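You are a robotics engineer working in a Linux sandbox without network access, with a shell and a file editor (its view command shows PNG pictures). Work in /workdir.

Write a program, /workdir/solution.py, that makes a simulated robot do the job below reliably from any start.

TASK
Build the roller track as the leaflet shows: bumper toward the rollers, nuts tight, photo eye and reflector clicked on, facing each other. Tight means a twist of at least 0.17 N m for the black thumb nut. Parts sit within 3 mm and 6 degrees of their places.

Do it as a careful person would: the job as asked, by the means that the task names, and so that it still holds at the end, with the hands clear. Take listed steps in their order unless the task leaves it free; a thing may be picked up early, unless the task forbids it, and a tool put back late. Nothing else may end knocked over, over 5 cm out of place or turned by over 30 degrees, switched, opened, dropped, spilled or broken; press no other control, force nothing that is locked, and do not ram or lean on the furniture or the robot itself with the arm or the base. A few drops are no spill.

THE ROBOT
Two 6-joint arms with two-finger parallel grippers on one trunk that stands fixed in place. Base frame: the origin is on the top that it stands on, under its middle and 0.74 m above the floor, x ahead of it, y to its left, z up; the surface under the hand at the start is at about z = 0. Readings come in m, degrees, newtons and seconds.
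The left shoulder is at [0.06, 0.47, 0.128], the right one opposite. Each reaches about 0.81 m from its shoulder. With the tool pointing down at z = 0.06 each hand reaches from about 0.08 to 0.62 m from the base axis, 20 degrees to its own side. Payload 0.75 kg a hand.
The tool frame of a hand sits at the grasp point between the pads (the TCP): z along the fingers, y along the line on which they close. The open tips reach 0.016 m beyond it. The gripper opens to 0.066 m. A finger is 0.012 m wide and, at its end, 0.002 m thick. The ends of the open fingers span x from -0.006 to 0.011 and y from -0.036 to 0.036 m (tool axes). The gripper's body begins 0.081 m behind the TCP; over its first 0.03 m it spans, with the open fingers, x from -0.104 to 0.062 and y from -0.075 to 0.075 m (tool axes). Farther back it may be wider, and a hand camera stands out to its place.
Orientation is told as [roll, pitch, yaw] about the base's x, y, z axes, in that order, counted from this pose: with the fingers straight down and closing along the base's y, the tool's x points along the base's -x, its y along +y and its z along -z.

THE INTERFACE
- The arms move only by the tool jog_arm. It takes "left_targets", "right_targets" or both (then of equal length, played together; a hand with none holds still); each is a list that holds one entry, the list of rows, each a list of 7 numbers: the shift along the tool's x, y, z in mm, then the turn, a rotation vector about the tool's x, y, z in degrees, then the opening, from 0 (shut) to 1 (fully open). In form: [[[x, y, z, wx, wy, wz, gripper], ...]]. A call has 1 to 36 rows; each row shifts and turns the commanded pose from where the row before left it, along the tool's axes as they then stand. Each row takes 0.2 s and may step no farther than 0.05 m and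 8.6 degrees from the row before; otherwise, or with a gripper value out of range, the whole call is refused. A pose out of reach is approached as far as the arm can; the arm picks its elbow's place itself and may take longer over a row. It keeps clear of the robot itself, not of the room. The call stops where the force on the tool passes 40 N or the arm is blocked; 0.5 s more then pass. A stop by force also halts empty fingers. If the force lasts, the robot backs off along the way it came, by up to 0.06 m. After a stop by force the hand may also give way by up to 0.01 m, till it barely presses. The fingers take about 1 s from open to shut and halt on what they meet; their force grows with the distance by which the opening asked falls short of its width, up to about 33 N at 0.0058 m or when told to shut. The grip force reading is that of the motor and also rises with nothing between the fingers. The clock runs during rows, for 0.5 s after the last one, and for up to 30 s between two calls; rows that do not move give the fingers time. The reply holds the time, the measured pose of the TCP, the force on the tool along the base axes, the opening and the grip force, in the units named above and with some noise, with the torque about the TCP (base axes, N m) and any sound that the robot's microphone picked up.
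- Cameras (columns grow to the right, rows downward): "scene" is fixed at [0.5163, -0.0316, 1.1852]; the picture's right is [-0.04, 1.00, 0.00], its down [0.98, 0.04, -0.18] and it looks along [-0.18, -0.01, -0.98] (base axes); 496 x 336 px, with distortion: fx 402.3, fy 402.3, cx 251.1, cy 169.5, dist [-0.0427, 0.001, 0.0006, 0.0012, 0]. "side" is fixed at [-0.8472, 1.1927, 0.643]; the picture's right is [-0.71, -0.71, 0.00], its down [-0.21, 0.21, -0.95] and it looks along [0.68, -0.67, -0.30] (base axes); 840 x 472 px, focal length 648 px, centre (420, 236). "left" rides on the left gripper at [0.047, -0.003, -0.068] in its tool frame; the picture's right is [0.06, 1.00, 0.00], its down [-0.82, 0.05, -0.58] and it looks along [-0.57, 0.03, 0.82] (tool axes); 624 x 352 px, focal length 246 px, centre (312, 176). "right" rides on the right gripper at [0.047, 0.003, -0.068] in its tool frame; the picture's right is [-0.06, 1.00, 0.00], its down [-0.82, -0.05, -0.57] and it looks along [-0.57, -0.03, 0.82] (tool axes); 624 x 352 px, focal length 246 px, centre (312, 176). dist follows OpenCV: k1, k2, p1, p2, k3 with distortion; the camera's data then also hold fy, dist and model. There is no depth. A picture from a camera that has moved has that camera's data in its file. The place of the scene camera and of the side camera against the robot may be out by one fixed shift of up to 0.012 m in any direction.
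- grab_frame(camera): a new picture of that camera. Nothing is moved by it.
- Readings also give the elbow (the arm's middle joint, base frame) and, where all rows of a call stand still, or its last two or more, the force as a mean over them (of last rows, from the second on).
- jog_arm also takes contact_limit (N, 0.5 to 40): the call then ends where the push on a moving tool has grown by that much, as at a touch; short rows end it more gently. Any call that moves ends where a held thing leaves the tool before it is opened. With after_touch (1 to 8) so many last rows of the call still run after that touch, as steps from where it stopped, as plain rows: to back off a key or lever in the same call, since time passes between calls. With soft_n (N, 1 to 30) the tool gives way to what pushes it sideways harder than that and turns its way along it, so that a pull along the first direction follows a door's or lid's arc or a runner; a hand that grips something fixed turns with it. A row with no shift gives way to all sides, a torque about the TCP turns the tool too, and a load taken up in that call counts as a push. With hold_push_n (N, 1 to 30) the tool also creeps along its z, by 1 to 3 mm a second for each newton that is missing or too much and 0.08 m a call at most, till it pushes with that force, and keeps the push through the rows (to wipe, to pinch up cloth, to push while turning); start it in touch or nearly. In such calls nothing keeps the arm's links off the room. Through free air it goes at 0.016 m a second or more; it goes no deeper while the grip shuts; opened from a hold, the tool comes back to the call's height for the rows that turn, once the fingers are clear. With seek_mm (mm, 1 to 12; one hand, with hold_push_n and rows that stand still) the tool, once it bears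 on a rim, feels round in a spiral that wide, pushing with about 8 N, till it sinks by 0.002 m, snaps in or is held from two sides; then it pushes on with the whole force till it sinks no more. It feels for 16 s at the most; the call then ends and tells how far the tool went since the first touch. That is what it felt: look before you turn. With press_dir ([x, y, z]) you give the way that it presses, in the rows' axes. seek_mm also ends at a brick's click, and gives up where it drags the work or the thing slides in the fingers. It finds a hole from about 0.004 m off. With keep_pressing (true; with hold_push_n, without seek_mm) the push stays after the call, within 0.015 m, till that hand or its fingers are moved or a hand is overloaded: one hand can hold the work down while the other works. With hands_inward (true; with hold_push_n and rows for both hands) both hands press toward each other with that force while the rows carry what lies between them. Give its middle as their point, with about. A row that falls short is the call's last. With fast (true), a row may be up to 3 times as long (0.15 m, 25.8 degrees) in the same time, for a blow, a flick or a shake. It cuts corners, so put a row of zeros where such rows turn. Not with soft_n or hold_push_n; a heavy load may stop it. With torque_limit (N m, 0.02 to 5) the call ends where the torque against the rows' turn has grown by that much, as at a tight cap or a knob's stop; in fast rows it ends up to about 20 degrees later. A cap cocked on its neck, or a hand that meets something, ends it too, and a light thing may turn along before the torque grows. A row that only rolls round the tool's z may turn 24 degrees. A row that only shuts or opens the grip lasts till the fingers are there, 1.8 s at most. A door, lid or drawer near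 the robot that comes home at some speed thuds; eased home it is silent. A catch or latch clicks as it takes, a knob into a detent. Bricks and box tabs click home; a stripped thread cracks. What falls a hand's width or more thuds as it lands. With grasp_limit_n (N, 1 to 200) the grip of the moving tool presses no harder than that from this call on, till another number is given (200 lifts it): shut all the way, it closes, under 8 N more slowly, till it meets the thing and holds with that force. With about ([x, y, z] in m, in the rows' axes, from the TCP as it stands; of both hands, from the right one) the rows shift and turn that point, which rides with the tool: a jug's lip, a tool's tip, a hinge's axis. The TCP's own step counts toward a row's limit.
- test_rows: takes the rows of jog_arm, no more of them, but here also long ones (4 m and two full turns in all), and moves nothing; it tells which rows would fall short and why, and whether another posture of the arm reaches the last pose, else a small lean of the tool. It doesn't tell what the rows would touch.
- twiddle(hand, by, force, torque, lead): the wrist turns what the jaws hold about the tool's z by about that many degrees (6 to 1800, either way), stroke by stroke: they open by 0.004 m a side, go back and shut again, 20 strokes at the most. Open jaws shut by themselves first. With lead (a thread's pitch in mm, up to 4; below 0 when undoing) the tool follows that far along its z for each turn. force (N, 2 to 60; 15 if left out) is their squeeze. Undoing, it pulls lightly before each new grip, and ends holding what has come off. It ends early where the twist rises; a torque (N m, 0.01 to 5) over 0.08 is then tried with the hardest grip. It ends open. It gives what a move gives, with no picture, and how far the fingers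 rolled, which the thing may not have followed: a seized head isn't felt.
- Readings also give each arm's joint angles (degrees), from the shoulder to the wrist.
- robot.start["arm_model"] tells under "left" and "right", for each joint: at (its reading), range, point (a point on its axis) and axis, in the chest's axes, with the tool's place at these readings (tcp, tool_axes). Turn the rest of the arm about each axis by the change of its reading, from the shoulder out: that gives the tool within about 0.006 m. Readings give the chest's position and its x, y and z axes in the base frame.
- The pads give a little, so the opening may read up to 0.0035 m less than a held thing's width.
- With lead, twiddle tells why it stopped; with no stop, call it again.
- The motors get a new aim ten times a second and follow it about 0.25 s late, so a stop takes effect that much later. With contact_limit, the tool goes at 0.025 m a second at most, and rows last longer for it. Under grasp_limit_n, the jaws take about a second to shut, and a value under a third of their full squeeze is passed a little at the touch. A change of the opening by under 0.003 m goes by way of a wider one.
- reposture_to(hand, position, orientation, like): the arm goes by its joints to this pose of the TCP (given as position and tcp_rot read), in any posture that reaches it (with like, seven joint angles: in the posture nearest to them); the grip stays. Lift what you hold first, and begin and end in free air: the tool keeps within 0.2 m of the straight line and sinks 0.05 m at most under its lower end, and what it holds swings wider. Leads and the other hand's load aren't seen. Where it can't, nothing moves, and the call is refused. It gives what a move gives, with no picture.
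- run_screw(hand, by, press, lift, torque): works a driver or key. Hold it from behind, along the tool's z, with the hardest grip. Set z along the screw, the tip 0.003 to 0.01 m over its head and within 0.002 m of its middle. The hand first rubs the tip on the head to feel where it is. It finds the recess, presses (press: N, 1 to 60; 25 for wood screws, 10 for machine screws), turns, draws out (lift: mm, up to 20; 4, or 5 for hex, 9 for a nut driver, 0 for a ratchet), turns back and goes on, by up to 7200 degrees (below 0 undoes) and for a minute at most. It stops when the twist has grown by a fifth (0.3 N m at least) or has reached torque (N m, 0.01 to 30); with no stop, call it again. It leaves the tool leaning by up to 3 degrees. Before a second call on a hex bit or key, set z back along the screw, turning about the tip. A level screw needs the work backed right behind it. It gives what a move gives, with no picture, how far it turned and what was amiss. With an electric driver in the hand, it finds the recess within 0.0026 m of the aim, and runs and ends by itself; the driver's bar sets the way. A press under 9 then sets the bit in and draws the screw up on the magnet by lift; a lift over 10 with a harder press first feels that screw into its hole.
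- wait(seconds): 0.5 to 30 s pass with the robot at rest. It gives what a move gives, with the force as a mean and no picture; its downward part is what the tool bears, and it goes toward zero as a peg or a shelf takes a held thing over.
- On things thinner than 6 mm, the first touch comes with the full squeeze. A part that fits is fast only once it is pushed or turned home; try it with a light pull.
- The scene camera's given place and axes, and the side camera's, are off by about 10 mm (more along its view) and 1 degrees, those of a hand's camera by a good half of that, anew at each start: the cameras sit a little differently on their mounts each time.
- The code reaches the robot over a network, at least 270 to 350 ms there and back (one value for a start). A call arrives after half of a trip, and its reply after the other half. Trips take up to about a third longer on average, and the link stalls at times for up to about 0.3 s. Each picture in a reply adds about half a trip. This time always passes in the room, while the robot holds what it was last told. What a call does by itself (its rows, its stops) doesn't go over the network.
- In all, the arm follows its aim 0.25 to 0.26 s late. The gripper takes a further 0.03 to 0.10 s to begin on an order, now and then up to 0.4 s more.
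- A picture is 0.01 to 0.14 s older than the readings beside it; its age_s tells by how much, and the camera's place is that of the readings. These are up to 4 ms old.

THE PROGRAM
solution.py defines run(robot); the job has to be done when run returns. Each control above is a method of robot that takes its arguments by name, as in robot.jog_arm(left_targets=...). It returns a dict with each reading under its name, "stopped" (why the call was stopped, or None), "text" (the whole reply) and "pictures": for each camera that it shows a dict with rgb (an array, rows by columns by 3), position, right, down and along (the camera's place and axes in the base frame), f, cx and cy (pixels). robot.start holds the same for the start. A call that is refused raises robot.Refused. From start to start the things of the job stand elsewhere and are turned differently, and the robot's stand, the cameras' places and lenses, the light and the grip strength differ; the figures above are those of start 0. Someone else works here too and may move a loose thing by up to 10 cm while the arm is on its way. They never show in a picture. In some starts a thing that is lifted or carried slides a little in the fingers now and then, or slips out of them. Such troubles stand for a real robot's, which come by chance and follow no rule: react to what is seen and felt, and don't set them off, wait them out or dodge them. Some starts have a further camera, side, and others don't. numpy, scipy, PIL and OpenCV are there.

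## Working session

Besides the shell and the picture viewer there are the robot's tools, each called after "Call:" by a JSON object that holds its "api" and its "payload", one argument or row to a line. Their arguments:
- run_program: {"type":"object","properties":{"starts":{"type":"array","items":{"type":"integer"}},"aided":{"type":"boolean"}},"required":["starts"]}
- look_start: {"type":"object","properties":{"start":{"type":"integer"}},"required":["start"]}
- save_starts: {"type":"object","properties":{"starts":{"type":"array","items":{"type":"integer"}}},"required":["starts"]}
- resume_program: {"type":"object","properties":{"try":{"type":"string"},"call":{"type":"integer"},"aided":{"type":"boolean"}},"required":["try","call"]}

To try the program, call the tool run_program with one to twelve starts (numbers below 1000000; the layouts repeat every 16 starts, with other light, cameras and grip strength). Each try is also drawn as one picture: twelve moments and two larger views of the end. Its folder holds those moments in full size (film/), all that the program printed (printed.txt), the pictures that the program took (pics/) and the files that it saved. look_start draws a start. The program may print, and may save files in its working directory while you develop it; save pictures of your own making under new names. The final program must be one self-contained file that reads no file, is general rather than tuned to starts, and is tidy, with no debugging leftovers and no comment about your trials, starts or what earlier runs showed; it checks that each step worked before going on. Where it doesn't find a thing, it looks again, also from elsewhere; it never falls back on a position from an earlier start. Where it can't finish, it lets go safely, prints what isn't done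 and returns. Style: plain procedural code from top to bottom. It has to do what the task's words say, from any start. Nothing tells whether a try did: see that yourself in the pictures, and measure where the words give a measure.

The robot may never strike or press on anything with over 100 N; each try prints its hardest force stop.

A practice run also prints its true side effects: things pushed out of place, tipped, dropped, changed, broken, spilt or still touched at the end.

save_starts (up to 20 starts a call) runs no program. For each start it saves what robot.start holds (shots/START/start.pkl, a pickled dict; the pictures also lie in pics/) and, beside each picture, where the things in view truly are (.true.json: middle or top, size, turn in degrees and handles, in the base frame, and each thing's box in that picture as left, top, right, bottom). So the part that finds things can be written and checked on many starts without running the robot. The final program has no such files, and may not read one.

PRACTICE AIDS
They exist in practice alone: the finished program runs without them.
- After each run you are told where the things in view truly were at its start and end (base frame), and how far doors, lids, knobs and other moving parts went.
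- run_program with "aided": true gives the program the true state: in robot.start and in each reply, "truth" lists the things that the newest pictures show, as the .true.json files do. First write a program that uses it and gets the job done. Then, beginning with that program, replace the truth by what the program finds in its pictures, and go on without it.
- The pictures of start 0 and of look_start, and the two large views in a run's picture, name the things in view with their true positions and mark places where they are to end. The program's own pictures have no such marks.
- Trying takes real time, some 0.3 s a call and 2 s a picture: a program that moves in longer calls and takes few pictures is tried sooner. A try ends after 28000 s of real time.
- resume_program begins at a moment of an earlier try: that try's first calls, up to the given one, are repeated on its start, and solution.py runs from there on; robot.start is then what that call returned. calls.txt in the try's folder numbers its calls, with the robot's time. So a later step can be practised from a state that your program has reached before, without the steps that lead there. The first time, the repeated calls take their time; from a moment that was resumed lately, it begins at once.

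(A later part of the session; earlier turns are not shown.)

```bash
cd /workdir && cat src/e_plan.py src/f_move.py
```

```text
# ---------------------------------------------------------------- the parts, and how to hold them

def grips(points, closings, approach, turns, depth, width, fee=0.0, end=0):
    """Tool poses in a part's frame, each with the width held and a cost. The fingertips reach depth beyond the point.

    It costs more if one of the part's ends, at x = +-end, is out of the camera's view.
    """
    out = []
    for point in points:
        for closing in closings:
            for turn in turns:
                along = carry(spin(closing, turn), approach(closing))
                T = frame(np.cross(closing, along), along, point) @ pose((-3.2, 0, depth - 16))
                blind = carry(inv(T), np.outer((-end, end), X))[:, 0].max() > 40
                out.append((T, width, fee + 0.6 * (min(abs(turn), 90) / 45) ** 2 + (point[0] / 60) ** 2 + 1.5 * (end > 0 and blind)))
    return out


def kind(shape, count, handles, twins, entry, span, faint, margin):
    """Twins are the turns that leave a part as it was. It starts to go in, at x = +-span, when it is entry above its place.

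    A picture shows the part if more than the share faint of its outline is found. An unlikely pose has to do better by the margin.
    """
    points = cloud(shape)
    poses, widths, fees = (np.array(column) for column in zip(*handles))
    return dict(shape=shape, count=count, cloud=points, middle=(points.min(0) + points.max(0)) / 2, size=np.ptp(points, axis=0), twins=np.array(twins),
                grips=poses, widths=widths, fees=fees, entry=entry, keys=np.outer((-span, span), X), small=span == 0, faint=faint, margin=margin)


def bar_grips(height, depth, thickness):
    stations, leans = (0, -35, 35, -70, 70), np.arange(-45, 46, 7.5)
    return (grips([(x, 0, height) for x in stations], (Y, -Y), lambda closing: -Z, leans, depth, 14)
            + grips([(x, 0, thickness - height) for x in stations], (Y, -Y), lambda closing: Z, leans, depth, 14)
            + grips([(x, 0, thickness / 2) for x in stations], (Z, -Z), lambda closing: Y, leans, 2.5, thickness)
            + grips([(x, 0, thickness / 2) for x in stations], (Z, -Z), lambda closing: -Y, leans, 2.5, thickness))


def head_grips(across, along):
    leans = range(-180, 180, 10)
    return (grips([(0, 0, 21)], (Y, -Y), lambda closing: -Z, leans, 4, across)
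            + grips([(0, 0, 21)], (X, -X), lambda closing: -Z, leans, 4, along, 0.5))


ROUND = range(0, 360, 15)
HALF_TURN = [np.eye(4), spin(Z, 180)]
ROLLER_GRIPS = grips([(x, 0, 0) for x in (0, -20, 20, -28, 28)], [carry(spin(X, a), Y) for a in ROUND],
                     lambda closing: np.cross(X, closing), range(-45, 46, 15), 4.5, 20, end=55)
STOP_GRIPS = (grips([(x, 3, 41) for x in (0, -18, 18, -32, 32)], (Y, -Y), lambda closing: -Z, np.arange(-45, 46, 7.5), 6, 12)
              + grips([(x, 0, 26) for x in (0, -25, 25, -50, 50)], (Z, -Z), lambda closing: -Y, range(-30, 31, 15), 1.5, 52)
              + grips([(x, 0, 26) for x in (0, -25, 25, -50, 50)], (Z, -Z), lambda closing: Y, range(-30, 31, 15), 1.5, 52))
ROLLER_TWINS = [flip @ spin(X, a) for flip in HALF_TURN for a in ROUND]
KINDS = {
    'strip': kind(STRIP, 2, bar_grips(11, 6, 20), HALF_TURN, 48, 105, 0.45, 0.04),
    'steel roller': kind(ROLLER, 6, ROLLER_GRIPS, ROLLER_TWINS, 11, 65, 0.14, 0.06),
    'orange roller': kind(ROLLER, 2, ROLLER_GRIPS, ROLLER_TWINS, 11, 65, 0.22, 0.06),
    'end stop': kind(STOP, 1, STOP_GRIPS, [np.eye(4)], 33, 68, 0.33, 0.12),
    'rail': kind(RAIL, 2, bar_grips(8, 4.5, 12), HALF_TURN, 28, 105, 0.36, 0.04),
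    'nut': kind(NUT, 4, grips([(0, 0, 8.5)], [carry(spin(Z, a), Y) for a in ROUND], lambda closing: -Z, range(-180, 180, 10), 4.5, 23.2),
                [spin(Z, a) for a in ROUND], 16, 0, 0.3, 0.12),
    'photo eye': kind(EYE, 1, head_grips(25.4, 24), [np.eye(4)], 9, 0, 0.33, 0.08),
    'reflector': kind(REFLECTOR, 1, head_grips(29.2, 17), [np.eye(4)], 9, 0, 0.3, 0.08)}
CLICKING = ('photo eye', 'reflector')
BED_CLOUD = cloud(BED)


def where(thing):
    """The pose of a thing, which is kept in the frame of what bears it: a hand, the bed or the table."""
    base = tool(thing['on']) if thing['on'] in HANDS else world['bed'] if thing['on'] == 'bed' else np.eye(4)
    return base @ thing['pose']


def hand_over(thing, bearer):
    T = where(thing)
    thing.update(on=bearer, pose=np.eye(4))
    thing['pose'] = inv(where(thing)) @ T


def solids_of(thing):
    return moved(dict(KINDS[thing['kind']]['shape'], edges=[], tubes=[]), where(thing))['solids']


def middle(thing):
    return carry(where(thing), KINDS[thing['kind']]['middle'])


def fixtures():
    """Points on what stands tall: the leaflet, the wall behind it, the camera's pole and the feet of the arms."""
    rod = moved(cylinder(0, 0, 24, 0, 450), pose(90 * Z, -15 * Y))
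    feet = [cylinder(x, y, radius, 0, top) for x, y, _ in SHOULDER.values() for radius, top in ((105, 15), (65, 130))]
    wall = moved(join(LEAFLET, block((172, 173), (-750, 750), (0, 480)), block((20, 170), (-150, 150), (0, 20))), world['leaflet'])
    return np.vstack([cloud(join(rod, cylinder(0, 0, 50, 0, 50), cylinder(0, 0, 38, 50, 105), *feet), 8), cloud(wall, 12)])


def obstacles(but=None):
    things = [carry(where(t), KINDS[t['kind']]['cloud']) for t in world['things'] if t is not but and t['on'] not in HANDS]
    return np.vstack([world['fixtures'], carry(world['bed'], BED_CLOUD), *world['pegs'], *things])


@functools.cache
def gripper(width, opening):
    """The solids of a hand whose fingers move between the width and the opening."""
    swept = zip(fingers(width)['solids'], fingers(opening)['solids'])
    return join(BODY, *(solid(np.vstack([a[0], b[0]])) for a, b in swept))['solids']


def clearance(T, solids, points, floor=0.0):
    """How far the solids, at T, stay from the points and from the floor, up to 20 mm."""
    least, local = 20.0, carry(inv(T), points)
    for corners, planes in solids:
        near = local[(local[:, 2] > corners[:, 2].min() - 20) & (local[:, 2] < corners[:, 2].max() + 20)]
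        near = near[((near > corners.min(0) - 20) & (near < corners.max(0) + 20)).all(1)]
        least = min(least, 2 * (carry(T, corners)[:, 2].min() - floor), (near @ planes[:, :3].T + planes[:, 3]).max(1).min(initial=20))
    return least


def crowding(T, width, points, floor):
    """The cost of standing at T with the fingers around something this wide, and the best opening for it."""
    points = points[norm(points - carry(T, -70 * Z)) < 210]
    best = (-np.inf, width)
    for gap in (8, 5, 3.5, 2):
        if gap > best[0]:
            best = max(best, (min(gap, clearance(T, gripper(width, width + 2 * gap), points, floor)), width + 2 * gap))
    return (np.inf if best[0] < -3 else (max(0, 6 - best[0]) / 3) ** 2), best[1]


def effort(hand, T, rise):
    """The cost of working at T and this far above it, for one pose or many. It counts a steep view as best."""
    slant = np.degrees(np.arccos(-T[..., 2, :3] @ MOUNT[hand][:3, 2]))
    lean = np.degrees(np.arccos(np.clip(-T[..., 2, 2], -1, 1)))
    cost = np.maximum(strain(hand, T), strain(hand, shifted(T, rise * Z))) * 2 + (np.maximum(0, slant - 50) / 15) ** 2
    return np.where(lean > 56, np.inf, cost + 0.3 * (lean / 45) ** 2)


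def plan_place(hand, thing, grip, width, goal, points, bound=np.inf):
    """The best of the twin poses at a goal for a thing in this grip: its cost, the thing's pose and the opening."""
    twins = goal @ KINDS[thing['kind']]['twins']
    costs, best = effort(hand, twins @ grip, KINDS[thing['kind']]['entry'] + 10), (bound, None, None)
    for k in np.argsort(costs)[:12]:
        if costs[k] < best[0]:
            cost, opening = crowding(twins[k] @ grip, width, points, 0)
            best = min(best, (costs[k] + cost, twins[k], opening), key=lambda way: way[0])
    return best


def likeness(poses, T):
    """How like a grip that failed each of these is."""
    near = np.exp(-(norm(poses[:, :3, 3] - T[:3, 3]) / 30) ** 2)
    return near * (poses[:, :3, 1] @ T[:3, 1]) ** 8 * (1 + (poses[:, :3, 0] @ T[:3, 0]).clip(0, 1) ** 8)


def takings(thing, hand):
    """The cost of each grip on a thing as it lies, without regard to what is around it. A held thing has only the one."""
    its = KINDS[thing['kind']]
    if thing['on'] in HANDS:
        return np.where((np.arange(len(its['fees'])) == thing['k']) & (hand == thing['on']), 0, np.inf)
    poses = where(thing) @ its['grips']
    return its['fees'] + effort(hand, poses, 45) + sum(3 * likeness(poses, T) for T in world['bad_grips'])


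def puttings(thing, hand, goal):
    its = KINDS[thing['kind']]
    return effort(hand, (goal @ its['twins'])[:, None] @ its['grips'], its['entry'] + 10).min(0)


def hold(thing, hand, k, points):
    """One grip on a thing, with what it costs to get the fingers there."""
    its, T = KINDS[thing['kind']], where(thing)
    cost, opening = crowding(T @ its['grips'][k], its['widths'][k], points, carry(T, its['cloud'])[:, 2].min())
    cost += max(0, 8 - clearance(T @ its['grips'][k] @ pose(-35 * Z), BODY['solids'], world['fixtures'])) / 2
    return dict(cost=cost, thing=thing, hand=hand, k=k, grip=its['grips'][k], width=its['widths'][k], opening=opening)


def plan_move(thing, goal, bound=25.0):
    """The best hand and grip for taking a thing straight to a goal, or None."""
    points, ways, best = obstacles(thing), [], None
    for hand in HANDS:
        taking = takings(thing, hand)
        ways += [(cost, taking[k], hand, k) for k, cost in enumerate(taking + puttings(thing, hand, goal))]
    for least, taking, hand, k in sorted(ways)[:150]:
        if least < bound - 0.05:
            way = hold(thing, hand, k, points)
            if least + way['cost'] < bound:
                putting, end, _ = plan_place(hand, thing, way['grip'], way['width'], goal, points, bound - taking - way['cost'])
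                if end is not None:
                    bound = taking + way['cost'] + putting
                    best = dict(way, cost=bound)
    return best


@functools.cache
def gripper_cloud(width):
    return cloud(dict(solids=gripper(width, width + 20)), 7)


def plan_meeting(its, left, right):
    """The cost, and a part's pose in the air, for holding it in these two grips at once."""
    a, b = its['grips'][[left, right]]
    room = clearance(inv(a) @ b, gripper(its['widths'][right], its['widths'][right] + 20), gripper_cloud(its['widths'][left]), -np.inf)
    between = frame(carry(a, -100 * Z) - carry(b, -100 * Z), -a[:3, 2] - b[:3, 2], (a[:3, 3] + b[:3, 3]) / 2)
    spots = np.array([pose((290, 0, 170), yaw * Z) for yaw in (90, 60, 120, 30, 150)]) @ inv(between)
    costs = 2 * strain('left', spots @ a) + 2 * strain('right', spots @ b) + 0.1 * np.arange(5)
    return (np.inf if room < 10 else costs.min() + (20 - room) / 5), spots[costs.argmin()]


def plan_handover(thing, goal, bound=25.0):
    """The best way to a goal with a change of hands in the air, or None."""
    its, points, best = KINDS[thing['kind']], obstacles(thing), None
    tips, bodies = its['grips'][:, :3, 3], (its['grips'] @ [0, 0, -100, 1])[:, :3]
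    apart = (norm(tips[:, None] - tips) > 30) & (norm(bodies[:, None] - bodies) > 135) & (its['grips'][:, :3, 2] @ its['grips'][:, :3, 2].T > -0.5)
    for giver, taker in (HANDS, HANDS[::-1]):
        taking, putting = takings(thing, giver), its['fees'] + puttings(thing, taker, goal)
        first = functools.cache(lambda k: hold(thing, giver, k, points))
        last = functools.cache(lambda k: plan_place(taker, thing, its['grips'][k], its['widths'][k], goal, points)[0] + its['fees'][k])
        least = np.where(apart, taking[:, None] + putting, np.inf)
        for a, b in zip(*np.unravel_index(np.argsort(least, None)[:2000], least.shape)):
            if least[a, b] < bound and taking[a] + first(a)['cost'] + last(b) < bound:
                cost, spot = plan_meeting(its, *((a, b) if giver == 'left' else (b, a)))
                cost += taking[a] + first(a)['cost'] + last(b)
                if cost < bound:
                    bound, best = cost, dict(first(a), cost=cost, meeting=spot, then=dict(hold(thing, taker, b, points), opening=its['widths'][b] + 20))
    return best


def free_spots(thing, rests):
    """Poses on the bare table, with room around them, in which a thing rests in one of these ways."""
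    its, points = KINDS[thing['kind']], obstacles(thing)
    room = 2 * cv2.distanceTransform((world['bare'] & ~covered(points[points[:, 2] < 150])).astype(np.uint8), cv2.DIST_L2, 3)
    grid = np.dstack([*np.mgrid[100:500:30, -420:421:30], np.zeros((14, 29))]).reshape(-1, 3)
    grid = grid[np.argsort(np.maximum(*(norm(grid - SHOULDER[hand]) for hand in HANDS)))]
    spots = []
    for rest in (spin(Z, a) @ face for a in range(0, 360, 30) for face in rests):
        T = rest @ pose(-its['middle'])
        T = shifted(T, -carry(T, its['cloud'])[:, 2].min() * Z)
        rooms = room[cells(grid[:, None] + carry(T, its['cloud'][::7]))].min(1)
        spots += [shifted(T, point) for point in grid[rooms > 25][:12]]
    return spots


def plan_relay(thing, goal, bound=25.0):
    """The best way to a goal for a thing that is put down on the way and taken anew, or None."""
    its, ranked, best = KINDS[thing['kind']], [], None
    taking = np.array([takings(thing, hand) for hand in HANDS])
    putting = np.array([its['fees'] + puttings(thing, hand, goal) for hand in HANDS])
    for spot in free_spots(thing, FACES + [spin(Y, -90)] * its['small']):
        there = np.array([effort(hand, spot @ its['grips'], 45) for hand in HANDS])
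        fee = 1 + 3 * (spot[2, 2] < 0.9)
        ranked.append((fee + (taking + there).min() + (there + putting).min(), fee, spot))
    for least, fee, spot in sorted(ranked, key=lambda way: way[0])[:25]:
        first = least < bound - 0.3 and plan_move(thing, spot, bound - fee)
        last = first and plan_move(dict(thing, on='table', pose=spot), goal, bound - fee - first['cost'])
        if last:
            bound = fee + first['cost'] + last['cost']
            best = dict(first, cost=bound, spot=spot)
    return best


def plan(things, goal):
    """The best way of getting one of the things to a goal: straight, from hand to hand, or by way of the table."""
    best = dict(cost=25.0)
    for planner, fee in ((plan_move, 0), (plan_handover, 2), (plan_relay, 3)):
        for thing in things:
            if best['cost'] > 2 * fee and not (planner is plan_handover and KINDS[thing['kind']]['small']):
                way = planner(thing, goal, best['cost'] - fee)
                best = dict(way, cost=way['cost'] + fee) if way else best
    if 'thing' not in best:
        raise Setback(f"no grip suits the {things[0]['kind']}")
    return best


def places():
    """What the leaflet puts where, step by step, in the bed's frame."""
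    return [[('strip', pose((0, y, 18.1))) for y in (-65, 65)],
            [('orange roller' if k > 5 else 'steel roller', pose((35 * (k - 3.5), 0, 30.1), 90 * Z)) for k in range(8)],
            [('end stop', pose((161.9, 0, 9.4), 90 * Z))],
            [('rail', pose((0, y, 38.1))) for y in (-65, 65)],
            [('nut', pose((x, y, 50.1))) for x in (-105, 105) for y in (-65, 65)],
            [('photo eye', pose((42, -97, 36.7), 90 * Z)), ('reflector', pose((42, 97, 36.7), -90 * Z))]]


# ---------------------------------------------------------------- getting about and looking

def route(hand, a, b, bow):
    """Poses from a to b. The tool turns as the joints would turn it, and its way is bowed aside by the given vector."""
    first, last = joints_for(hand, a), joints_for(hand, b)
    nearest = min(250, *(norm((T[:3, 3] - SHOULDER[hand])[:2]) for T in (a, b)))
    path = []
    for share in np.linspace(0, 1, int(max(norm(b[:3, 3] - a[:3, 3]) / 33, np.abs(last - first).max() / 6.3)) + 2)[1:-1]:
        T = links(hand, first + share * (last - first))[-1]
        T[:3, 3] = a[:3, 3] + share * (b[:3, 3] - a[:3, 3]) + np.sin(np.pi * share) ** 0.7 * np.array(bow)
        out = (T[:3, 3] - SHOULDER[hand]) * [1, 1, 0]
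        path.append(within_reach(hand, shifted(T, unit(out) * max(0, nearest - norm(out)))))
    return [a] + path + [b]


def travel(hand, goal, grip=None, height=130):
    """Goes up, across and down to a pose, around whatever stands tall."""
    a, b = (within_reach(hand, shifted(T, max(0, height - T[2, 3]) * Z)) for T in (tool(hand), goal))
    solids, load = gripper(0, 66), held(hand)
    if load:
        points = KINDS[load['kind']]['cloud']
        solids = solids + moved(block(*zip(points.min(0), points.max(0))), load['pose'])['solids']
    best = (-np.inf, None)
    for bow in ((0, 0, 0), (0, 0, 50), (-50, 0, 30), (50, 0, 30), (-110, 0, 70), (110, 0, 70), (-50, 0, 170)):
        path = route(hand, a, b, bow)
        rooms = [clearance(T, solids, world['fixtures'], 70) for T in path]
        best = max(best, (min(rooms) - norm(bow) / 100, path), key=lambda way: way[0])
        if min(rooms) >= min(rooms[0], rooms[-1]) - 2:
            break
    return follow(hand, best[1] + [goal], grip)


def park(hand):
    """Takes a hand out of the way of the other one and of the scene camera."""
    T = pose((250, SHOULDER[hand][1], 270), 180 * Y)
    if norm(tool(hand)[:3, 3] - T[:3, 3]) > 30:
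        travel(hand, T)


def other(hand):
    return HANDS[hand == 'left']


def part_of_frame(thing):
    return thing['on'] == 'bed' and thing['kind'] in ('strip', 'rail')


def built():
    """The bed with the strips and rails that it already bears."""
    return join(BED, *(moved(KINDS[t['kind']]['shape'], t['pose']) for t in world['things'] if part_of_frame(t)))


def blocking(pic, things, bed=True):
    """The solids that may hide something in a picture."""
    shapes = [(KINDS[t['kind']]['shape'], where(t)) for t in things] + [(BED, world['bed'])] * bed
    if 'hand' in pic:
        hand = other(pic['hand'])
        shapes.append((join(BODY, fingers(arms[hand]['opening'])), tool(hand)))
    return [item for shape, T in shapes for item in moved(dict(shape, edges=[], tubes=[]), T)['solids']]


def match(thing, pic, T, spread, finder=hunt):
    """Matches a thing to a picture, near the pose T."""
    if thing['kind'] == 'steel roller' and thing['on'] not in HANDS:
        T, spread = on_shine(pic, T, spread)
    return finder(pic, KINDS[thing['kind']]['shape'], T, spread, blocking(pic, [t for t in world['things'] if t is not thing]))


def adopt(thing, fit):
    """Keeps a matched pose, if enough of the thing shows there."""
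    seen = fit['match'] > KINDS[thing['kind']]['faint']
    if seen:
        thing['pose'] = thing['pose'] @ inv(where(thing)) @ fit['pose']
    return seen


def observe(thing, pic, mm, degrees):
    return adopt(thing, match(thing, pic, where(thing), loose(where(thing), KINDS[thing['kind']]['middle'], np.array(mm), np.array(degrees))))


def at_rest(name, T):
    """The pose, set level on the table or the tray if a part lies nearly so, else None."""
    its = KINDS[name]
    twin = max(T @ its['twins'], key=lambda twin: np.abs(twin[2, :3]).max())
    up = np.where(np.abs(twin[2, :3]) * its['size'] > 3.5, twin[2, :3], 0)
    T = turned(T, np.degrees(np.cross(twin[:3, :3] @ unit(up), Z)), carry(T, its['middle']))
    low = carry(T, its['cloud'])[:, 2].min()
    floor = min((0, TRAY), key=lambda floor: abs(low - floor))
    return shifted(T, (floor - low) * Z) if np.count_nonzero(up) == 1 and abs(low - floor) < 4.5 else None


def observe_lying(thing, pic, mm=4):
    """Matches a loose thing. A long one may have been pushed along itself, and most likely it rests level."""
    its, T = KINDS[thing['kind']], where(thing)
    spin_doubt, tilt_doubt = 4 if its['small'] else 2, 30 / its['size'].max()
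    best = match(thing, pic, T, loose(T, its['middle'], mm, spin_doubt))
    if not its['small'] and mm > 3:
        fits = [match(thing, pic, T @ pose(side * x * X), np.diag([7, mm, 2, 1, 1, 1]), track) for x in np.arange(17.5, 0.4 * its['size'][0], 17.5) for side in (-1, 1)]
        pushed = max(fits, key=lambda fit: fit['match'] * (fit['count'] > 0.7 * best['count']))
        if pushed['match'] > best['match'] + its['margin'] / 2:
            best, T = pushed, pushed['pose']
    T = at_rest(thing['kind'], T)
    if T is not None:
        level = match(thing, pic, T, loose(T, its['middle'], np.array([mm, mm, 0.8]), np.array([tilt_doubt, tilt_doubt, spin_doubt])))
        best = level if level['match'] > best['match'] - its['margin'] else best
    return adopt(thing, best)


def observe_held(thing, pic):
    """Matches a thing in the fingers, near where they took it. The other hand's view, or a clearly better match, moves that anchor."""
    own, anchor = pic['hand'] == thing['on'], thing['anchor']
    spreads = ((0.7, 0.3, 0.7), (0.6, 0.7, 0.4)) if own else ((2, 0.6, 2), (0.8, 2, 0.6)), ((6, 0.6, 5), (1.5, 7, 1))
    near, far = (match(thing, pic, tool(thing['on']) @ anchor, loose(anchor, carry(inv(anchor), 10 * Z), np.array(mm), np.array(degrees))) for mm, degrees in spreads)
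    slid = far['match'] > near['match'] + KINDS[thing['kind']]['margin']
    seen = adopt(thing, far if slid else near)
    if seen and (slid or not own):
        thing['anchor'] = thing['pose']
    return seen
```

```bash
cd /workdir && cat src/g_find.py
```

```text
# ---------------------------------------------------------------- finding things

CELLS = np.dstack([*np.mgrid[-100:760:2, -650:650:2], np.full((430, 650), 18)]).astype(np.float32)
ANY = (-9, 9)
COLOURS = dict(table=((-0.4, -0.1), (0.11, 0.35), (-0.6, 0.5)), white=((-0.15, 0.2), (-0.2, 0.12), (0.15, 9)), steel=((-0.2, 0.2), (-0.2, 0.15), (-0.4, 9)),
               teal=((-9, -0.12), (-9, 0.1), (-0.5, 9)), orange=((0.35, 9), (-9, -0.3), ANY), yellow=((-0.1, 0.4), (-9, -0.35), ANY),
               red=((0.3, 9), (-0.3, 9), ANY), blue=(ANY, (0.33, 9), ANY), black=((-0.2, 0.2), (-0.2, 0.16), (-9, -0.05)))
FACES = [spin(X, a) for a in (0, 90, 180, 270)]
BOXES = [spin(Z, a) @ face for a in range(0, 360, 30) for face in FACES + [spin(Y, 90), spin(Y, -90)]]
# Of each part: its colours, and then what it may look like from above: colour (None for dark), length, width, ways to rest.
LOOKS = {
    'rail': (['teal'], ('teal', 285, 14, FACES[:2])),
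    'strip': (['steel'], ('white', 285, 16, FACES)),
    'end stop': (['yellow', 'black'], ('yellow', 136, 14, HALF_TURN), ('yellow', 136, 50, [a @ b for a in HALF_TURN for b in FACES[1::2]])),
    'orange roller': (['orange'], ('orange', 108, 20, FACES[:1])),
    'steel roller': (['steel'], ('white', 112, 14, FACES[:1])),
    'photo eye': (['blue', 'red'], ('blue', 24, 24, BOXES)),
    'nut': (['black'], (None, 6, 6, FACES[::2]), (None, 22, 22, FACES[::2] + [spin(Z, a) @ spin(X, tilt) for a in range(0, 360, 30) for tilt in (45, 90)])),
    'reflector': (['black', 'red'], ('red', 20, 20, BOXES), (None, 26, 26, BOXES))}


def on_plane(pic, pixels, height):
    """Where the rays through these pixels meet a level plane."""
    rays = np.c_[(pixels - pic['centre']) / pic['f'], np.ones(len(pixels))] @ pic['pose'][:3, :3].T
    eye = pic['pose'][:3, 3]
    return eye + rays * (height - eye[2]) / np.minimum(rays[:, 2:], -0.05)


def patches(pic, value, levels, height):
    """The patches in which a value passes each level, as seen on a level plane: pose (x along the patch), length and width."""
    for level in levels:
        for contour in cv2.findContours((value > level).astype(np.uint8), cv2.RETR_LIST, cv2.CHAIN_APPROX_SIMPLE)[0]:
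            if cv2.contourArea(contour, True) < -4:
                (x, y), (a, b), turn = cv2.minAreaRect(on_plane(pic, contour[:, 0], height)[:, :2].astype(np.float32))
                if -80 < x < 720 and abs(y) < 680:
                    yield pose((x, y, height), (turn + 90 * (b > a)) * Z), max(a, b), min(a, b)


def level(T):
    return pose(T[:3, 3] * [1, 1, 0], heading(T[:3, 0]) * Z)


def on_table(pic, T):
    """A pose from a far camera, slid along the line of sight until it stands on the table."""
    sight = T[:3, 3] - pic['pose'][:3, 3]
    return level(shifted(T, -sight * T[2, 3] / sight[2]))


def spot_bed(pic):
    """Poses of the bed that suit a picture, best first. Its two long sides are bright."""
    bright = cv2.GaussianBlur(pic['rgb'][..., 1].astype(np.float32), (0, 0), 0.7)
    lines = np.array([[(x, y, 18) for x in range(-135, 136, 10)] for y in (-65, 65, -40, 40, -88, 88)])
    guesses = []
    for T, length, width in patches(pic, bright, np.percentile(bright, 99.7) * np.array([0.55, 0.7, 0.85]), 18):
        if 100 < length < 380 and width < 60:
            for x in np.arange(-10, 11) * 10:
                for y in (-65, 65):
                    guess = T @ pose((x, y, -18))
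                    shades = sample(bright, project(pic, carry(inv(pic['pose']) @ guess, lines))).mean(1)
                    guesses.append((shades[:2].min() + shades[:2].mean() - 2 * shades[2:].max(), guess))
    chosen = []
    for _, guess in sorted(guesses, key=lambda pair: -pair[0]):
        if len(chosen) < 3 and all(norm(guess[:3, 3] - T[:3, 3]) > 35 for T in chosen):
            chosen.append(guess)
    fits = [hunt(pic, built(), T @ flip, np.diag([12, 5, 10, 1, 1, 2])) for T in chosen for flip in HALF_TURN]
    return sorted(fits, key=lambda fit: -fit['match'])


def spot_leaflet(pic):
    fits = [hunt(pic, LEAFLET, pose((x, y, 0)), np.diag([20, 30, 5, 1, 1, 2])) for x in (440, 480, 520, 560, 600) for y in (-45, 45)]
    return max(fits, key=lambda fit: fit['match'])


def look_at(hand, target, distance, aside=0, slant=7):
    """A picture of a place, facing it from about this many degrees aside of the shoulder, or None if there is no room."""
    sight = carry(MOUNT[hand], distance * unit([0, -0.1, 1]))
    facing = heading(target - SHOULDER[hand]) + aside
    turns, pitches = np.mgrid[-160:161:20, -25:36:15].reshape(2, -1)
    poses = np.array([pose(target, (facing + turn) * Z) @ pose(turn=(180 + pitch) * Y) @ pose(-sight) for turn, pitch in zip(turns, pitches)])
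    points = obstacles()
    costs = strain(hand, poses) + ((pitches - 35 + slant) / 30) ** 2 + (turns / 70) ** 2
    for k in np.argsort(costs):
        if costs[k] < 9 and clearance(poses[k], gripper(0, 66), points) >= 20:
            park(other(hand))
            travel(hand, poses[k], None if held(hand) else 66)
            return look(hand)
    return None


def scene():
    return prepare(world['robot'].grab_frame(camera='scene')['pictures']['scene'])


def find_bed(hand):
    """Finds the bed in the scene picture, and then exactly in a hand's picture. Gives how far the two differ."""
    for each in HANDS:
        park(each)
    far = scene()
    for rough in (on_table(far, fit['pose'])[:3, 3] for fit in spot_bed(far)[:3]):
        for aside in (0, 60, -60):
            pic = look_at(hand, rough, 270, aside)
            for fit in spot_bed(pic)[:1] if pic else ():
                world['bed'] = level(fit['pose'])
                world['doubt'][30:, 30:] += np.diag([15, 15, 4]) ** 2
                if fit['match'] > 0.4 and sight_bed(pic) > 0.4:
                    return world['bed'][:3, 3] - rough
    raise Setback('the bed is not to be seen')


def calibrate():
    """Learns the cameras' mounts, the places of the leaflet and the bed, and how the arms' readings err."""
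    pictures = world['robot'].start['pictures']
    far = prepare(pictures['scene'])
    world['leaflet'] = on_table(far, spot_leaflet(far)['pose'])
    world['fixtures'] = fixtures()
    for hand in HANDS:
        if find_mount(hand, prepare(pictures[hand])) < 0.7:
            park(hand)
            find_mount(hand, look(hand))
    shift = find_bed('right')
    for hand, side in (('right', -1), ('left', 1)):
        pics = (look_at(hand, world['bed'][:3, 3] + (x, 40 * side, 0), 230, aside * side) for x, aside in ((0, 10), (50, -60), (-40, 80)))
        if sum(sight_bed(pic) > 0.4 for pic in pics if pic) < 2:
            raise Setback(f'the {hand} camera does not make out the bed')
    world['leaflet'] = shifted(world['leaflet'], shift)
    world['fixtures'] = fixtures()


def survey(aside):
    """Pictures of the whole table."""
    spots = [(290, 110), (110, 80), (50, 270), (170, 210), (230, 330), (270, 540), (400, 370), (510, 540), (570, 340), (440, 160)]
    pics = []
    for hand, side in (('left', 1), ('right', -1)):
        for x, y in spots:
            pic = look_at(hand, np.array([x, y * side, 0]), 290, aside * side)
            if pic:
                if abs(y) < 150:
                    sight_bed(pic)
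                pics.append(pic)
    return pics


def tints(pic, points):
    """What shows at these points: redness, blueness and brightness, judged by the table's blue, and the way to the fingers or the rim."""
    if 'tints' not in pic:
        red, green, blue = np.log(cv2.GaussianBlur(pic['rgb'], (0, 0), 0.6).astype(np.float32) + 8).transpose(2, 0, 1)
        tint = np.dstack([red - green, blue - green, green])
        v, u = np.mgrid[:green.shape[0]:4, :green.shape[1]:4]
        rays = np.c_[(np.c_[u.ravel(), v.ravel()] - pic['centre']) / pic['f'], np.ones(u.size)]
        free = ~hidden(np.zeros(3), 300 * rays, pic['fingers'], 1.5).reshape(u.shape)
        table = tint[::4, ::4][free]
        table = table[(table[:, 1] - table[:, 0] > 0.25) & (table[:, 1] > 0.1)]
        table = np.median(table, axis=0) - [-0.24, 0.21, 0] if len(table) > 200 else [0, 0, 4.8]
        free = cv2.distanceTransform(np.pad(free, 1).astype(np.uint8), cv2.DIST_L2, 3)[1:-1, 1:-1]
        pic['tints'] = (500 * np.dstack([tint - table, cv2.resize(4 * free - 4, green.shape[::-1]).clip(max=50)])).astype(np.int16)
    seen = carry(inv(pic['pose']), points)
    return sample(pic['tints'], project(pic, seen)) * (seen[..., 2:] > 0) / 500


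def suits(colour, tint):
    """How well tints suit a colour, from 0 to 1. Each of the three has a range, with soft ends."""
    low, high = np.array(COLOURS[colour]).T
    return (np.minimum(tint[..., :3] - low, high - tint[..., :3]) / [0.15, 0.12, 0.3] + 0.5).clip(0, 1).min(-1)


def plan_view(pics):
    """The table's tints from above, each cell from the pictures that see it most steeply."""
    total, weights = 0, 1e-30
    for pic in pics:
        tint = tints(pic, CELLS)
        weight = (tint[..., 3:].clip(0, 12) / 12) ** 2 * unit(pic['pose'][:3, 3] - CELLS)[..., 2:] ** 40
        total, weights = total + tint[..., :3] * weight, weights + weight
    return (total / weights).astype(np.float32)


def cells(points):
    index = ((points[..., :2] - CELLS[0, 0, :2]) / 2).round().astype(int).clip(0, np.array(CELLS.shape[:2]) - 1)
    return index[..., 0], index[..., 1]


def covered(points):
    """The cells of the plan view that lie under these points, or nearly."""
    mask = np.zeros(CELLS.shape[:2], np.uint8)
    mask[cells(points)] = 1
    return cv2.dilate(mask, np.ones((5, 5))) > 0


def zones(length, width, turn, half):
    """Weights for the mean over an oblong in the plan view, and over a band along each of its ends and sides."""
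    along, across = np.tensordot(spin(Z, -turn)[:2, :2], 2 * np.mgrid[-half:half + 1, -half:half + 1], 1)
    outs = np.array([along - length / 2, -along - length / 2, across - width / 2, -across - width / 2])
    side = outs.argmax(0)
    out = outs.max(0) - 6 * (length > 50) * (side < 2)
    areas = np.array([(0.5 - outs.max(0) / 2).clip(0, 1), *((out > 1.5) & (out < 4 + width / 4) & (side == k) for k in range(4))])
    return areas / areas.sum((1, 2), keepdims=True)


def peaks(value, length, width, taken):
    """The oblongs of this size in which a value of the plan view stands out from all sides: by how much, and their poses."""
    half = int(length / 4) + 8
    best, turns, found = np.zeros_like(value), np.zeros_like(value), []
    for turn in np.linspace(0, 180, int(length / width * 3.3) if length > width else 1, endpoint=False):
        score = cv2.filter2D(value, -1, np.tensordot([1, -0.1, -0.1, -0.4, -0.4], zones(length, width, turn, half), 1)) * ~taken
        best, turns = np.maximum(best, score), np.where(score > best, turn, turns)
    padded = np.pad(value, half, 'edge')
    while len(found) < 60 and best.max() > 0.08:
        i, j = np.unravel_index(best.argmax(), best.shape)
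        means = (zones(length, width, turns[i, j], half) * padded[i:i + 2 * half + 1, j:j + 2 * half + 1]).sum((1, 2))
        T = pose(CELLS[i, j] * [1, 1, 0], turns[i, j] * Z)
        found.append((means[0] - (means[1:].max() + np.sort(means[1:])[-2]) / 2, T))
        corners = carry(T, np.array([(-1, -1, 0), (-1, 1, 0), (1, 1, 0), (1, -1, 0)]) * (length / 2 + 8, width / 2 + 8, 0))
        cv2.fillConvexPoly(best, ((corners - CELLS[0, 0])[:, 1::-1] / 2).round().astype(np.int32), 0)
    return sorted(found, key=lambda peak: -peak[0])


def best_views(pics, points):
    """The pictures that show these points, the clearest first."""
    sizes = [np.mean(tints(pic, points)[:, 3] > 2) / norm(points.mean(0) - pic['pose'][:3, 3]) ** 3 for pic in pics]
    return [pics[k] for k in np.argsort(sizes)[::-1] if sizes[k] > 0.2 * max(sizes)]


@functools.cache
def painted(name):
    """Points on a part for each of its colours. The second colour is that of its last solid."""
    solids = KINDS[name]['shape']['solids']
    clouds = [cloud(dict(solids=some), 2) for some in ([solids[:-1], solids[-1:]] if len(LOOKS[name][0]) > 1 else [solids])]
    return [points[np.random.default_rng(0).choice(len(points), 150)] for points in clouds]


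def colouring(name, T, pics):
    """How well the pictures bear out the colours of a part at T."""
    solids, votes = moved(dict(KINDS[name]['shape'], edges=[], tubes=[]), T)['solids'], []
    for colour, points in zip(LOOKS[name][0], painted(name)):
        points, agree = carry(T, points), []
        for pic in pics:
            tint = tints(pic, points)
            agree.extend(suits(colour, tint[(tint[:, 3] > 0) & ~hidden(pic['pose'][:3, 3], points, solids, -0.3)]))
        votes.append((np.sum(agree) + 3) / (len(agree) + 10))
    return np.mean(votes)


def on_shine(pic, T, spread):
    """Draws a steel roller's pose onto the bright line that runs down its middle, and narrows the spread to suit."""
    across = unit(np.cross(carry(inv(T), pic['pose'][:3, 3]), X))
    xs, ways = np.mgrid[-46:47:4, -12:12.1:0.5]
    tint = tints(pic, carry(T, xs[..., None] * X + ways[..., None] * across))
    shine = np.maximum(0, tint[..., 2] - tint[..., 2].max(1, keepdims=True) + 0.2) ** 2
    shown = (tint[..., 3].min(1) > 0) & (np.ptp(tint[..., 2], axis=1) > 0.3) & (shine[:, [0, -1]].max(1) == 0)
    if shown.sum() < 8:
        return T, spread
    halves = np.array_split(np.c_[xs[:, 0], (shine * ways).sum(1) / shine.sum(1)][shown], 2)
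    xs, ways = np.array([np.median(half, axis=0) for half in halves]).T
    J = np.array([np.r_[across, np.radians(np.cross(x * X, across))] for x in xs])
    told = J.T @ np.linalg.inv([[1.7, 1.5], [1.5, 1.7]])
    doubt = np.linalg.inv(np.linalg.inv(spread @ spread.T) + told @ J)
    return T @ step(doubt @ told @ ways), np.linalg.cholesky(doubt)


def examine(name, T, spread, pics, witnesses):
    """Fits a part to one picture after another. Gives the weight of the evidence, how well edges and colours suit, and the pose."""
    matches, counts = [], []
    for pic in pics if name == 'steel roller' else ():
        T, spread = on_shine(pic, T, spread)
    for pic in pics:
        fit = track(pic, KINDS[name]['shape'], T, spread, pic['blocking'], 2)
        matches.append(fit['match'])
        counts.append(fit['count'] + 0.1)
        if fit['match'] > 0.3:
            left = np.linalg.inv(np.linalg.inv(spread @ spread.T) + fit['told'])
            T, spread = fit['pose'], np.linalg.cholesky(left + np.diag([1, 1, 1, 0.4, 0.4, 0.4]) ** 2)
    score = np.average(matches, weights=counts) * (0.3 + 0.7 * colouring(name, T, witnesses))
    return score * np.sqrt(np.mean(counts)), score, T


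def over_bed(point):
    return (np.abs(carry(inv(world['bed']), point)[:2]) < (175, 80)).all()


def recognise(name, spot, rests, pics):
    """The most likely pose of a part that rests in one of these ways at a spot, and how likely it is."""
    its, guesses = KINDS[name], []
    on_bed = over_bed(spot[:3, 3])
    floor, doubt = (25, 15) if on_bed else (4, 4)
    pics = best_views(pics, carry(spot, its['cloud'][::11] - its['middle'] + (floor + 10) * Z))[:4]
    for rest in rests if pics else ():
        T = spot @ rest @ pose(-its['middle'])
        T = shifted(T, (floor - carry(T, its['cloud'])[:, 2].min()) * Z)
        spread = loose(T, its['middle'], np.array([5, 5, doubt]), np.array([5, 5, 12] if its['small'] else [2, 2, 2]) * (1 + on_bed))
        guesses.append(examine(name, T, spread, pics[:1], pics))
    guesses = [T for _, _, T in sorted(guesses, key=lambda guess: -guess[0])[:4]]
    fits = [examine(name, T, loose(T, its['middle'], np.array([2.5, 2.5, doubt]), 6 if its['small'] else 2), pics + pics[:1], pics) for T in guesses]
    return max(fits, key=lambda fit: fit[0], default=(0, 0, spot))[1:]


def missing(name):
    return KINDS[name]['count'] - sum(thing['kind'] == name for thing in world['things'])


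def overlaps(thing, others):
    """Whether a thing's middle lies within one of the others."""
    for each in others:
        its = KINDS[each['kind']]
        if (np.abs(carry(inv(where(each)), middle(thing)) - its['middle']) < np.ptp(its['cloud'], axis=0) / 2 + 3).all():
            return True
    return False


def take_stock(pics):
    """Adds the parts that the pictures show and that are not known yet, the long ones first."""
    plan = plan_view(pics)
    at_leaflet = carry(inv(world['leaflet']), CELLS)
    blue = cv2.erode((suits('table', plan) > 0.5).astype(np.uint8), np.ones((7, 7)))
    world['bare'] = world['bare'] | (blue > 0)
    barred = ((at_leaflet[..., 0] > -8) & (np.abs(at_leaflet[..., 1]) < 222)) | ((CELLS[..., 0] < 50) & (np.abs(CELLS[..., 1]) < 55))
    barred |= norm((np.abs(CELLS) - SHOULDER['left'])[..., :2]) < 100
    if blue.any():
        barred |= cv2.fillConvexPoly(np.ones_like(blue), cv2.convexHull(cv2.findNonZero(blue)), 0) > 0
    taken = barred | covered(carry(world['bed'], BED_CLOUD[(BED_CLOUD[:, 2] > 12) | (np.abs(BED_CLOUD[:, 1]) > 76)]))
    for name in filter(missing, LOOKS):
        lying, fits = [thing for thing in world['things'] if thing['on'] not in HANDS], []
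        for thing in lying:
            taken |= covered(carry(where(thing), KINDS[thing['kind']]['cloud']))
        for pic in pics:
            pic['blocking'] = [part for thing in lying for part in solids_of(thing)]
        for colour, length, width, rests in LOOKS[name][1:]:
            value = suits(colour, plan) if colour else -plan[..., 1:].sum(-1).clip(-1.2, 0.3)
            for contrast, spot in peaks(value.astype(np.float32), length, width, taken)[:missing(name) + (3 if colour else 8)]:
                if contrast > 0.05:
                    score, T = recognise(name, spot, rests, pics)
                    thing = dict(kind=name, on='table', pose=T)
                    misses = sum(kind == name and norm(middle(thing) - point) < 8 for kind, point in world['misses'])
                    fits.append(dict(thing, score=score * 0.7 ** misses * (1 if KINDS[name]['small'] else min(1, contrast / 0.4))))
        log('  stock', name, *(f"{t['score']:.2f}" for t in sorted(fits, key=lambda fit: -fit['score'])[:missing(name) + 2]))
        for thing in sorted(fits, key=lambda fit: -fit['score']):
            if missing(name) and thing['score'] > 0.85 * KINDS[name]['faint'] and not barred[cells(middle(thing))] and not overlaps(thing, world['things']):
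                world['things'].append(thing)


def nearest_hand(point):
    return min(HANDS, key=lambda hand: norm(point - SHOULDER[hand]))


def inspect(thing):
    """Looks closely at a small part from three sides, and works out anew how it lies."""
    spot = middle(thing)
    pics = list(filter(None, (look_at(nearest_hand(spot), spot, 160, aside, 40) for aside in (-115, 0, 115))))
    for pic in pics:
        pic['blocking'] = blocking(pic, [t for t in world['things'] if t is not thing])
    score, T = recognise(thing['kind'], pose(spot * [1, 1, 0]), LOOKS[thing['kind']][-1][-1], pics)
    log('INSPECT', score, unstep(inv(where(thing)) @ T), T[2, :3])
    if score < 0.7 * KINDS[thing['kind']]['faint']:
        lose(thing, 'is not where it was')
    thing.update(pose=T, inspected=True)


def loose_parts(name):
    return [thing for thing in world['things'] if thing['kind'] == name and thing['on'] == 'table']


def search_table(name):
    """Looks for parts that are not known: around where one went missing, and if none of this kind turns up, everywhere."""
    if world['lost'] is not None:
        spot = world['lost'] * [1, 1, 0]
        take_stock(list(filter(None, (look_at(nearest_hand(spot), spot, 290, aside) for aside in (0, 70, -70)))))
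        world['lost'] = None
    if not loose_parts(name):
        world['things'] = [thing for thing in world['things'] if thing['on'] != 'table']
        world['surveys'] += 1
        take_stock(survey((0, 70, -70, 35)[world['surveys'] % 4]))
```

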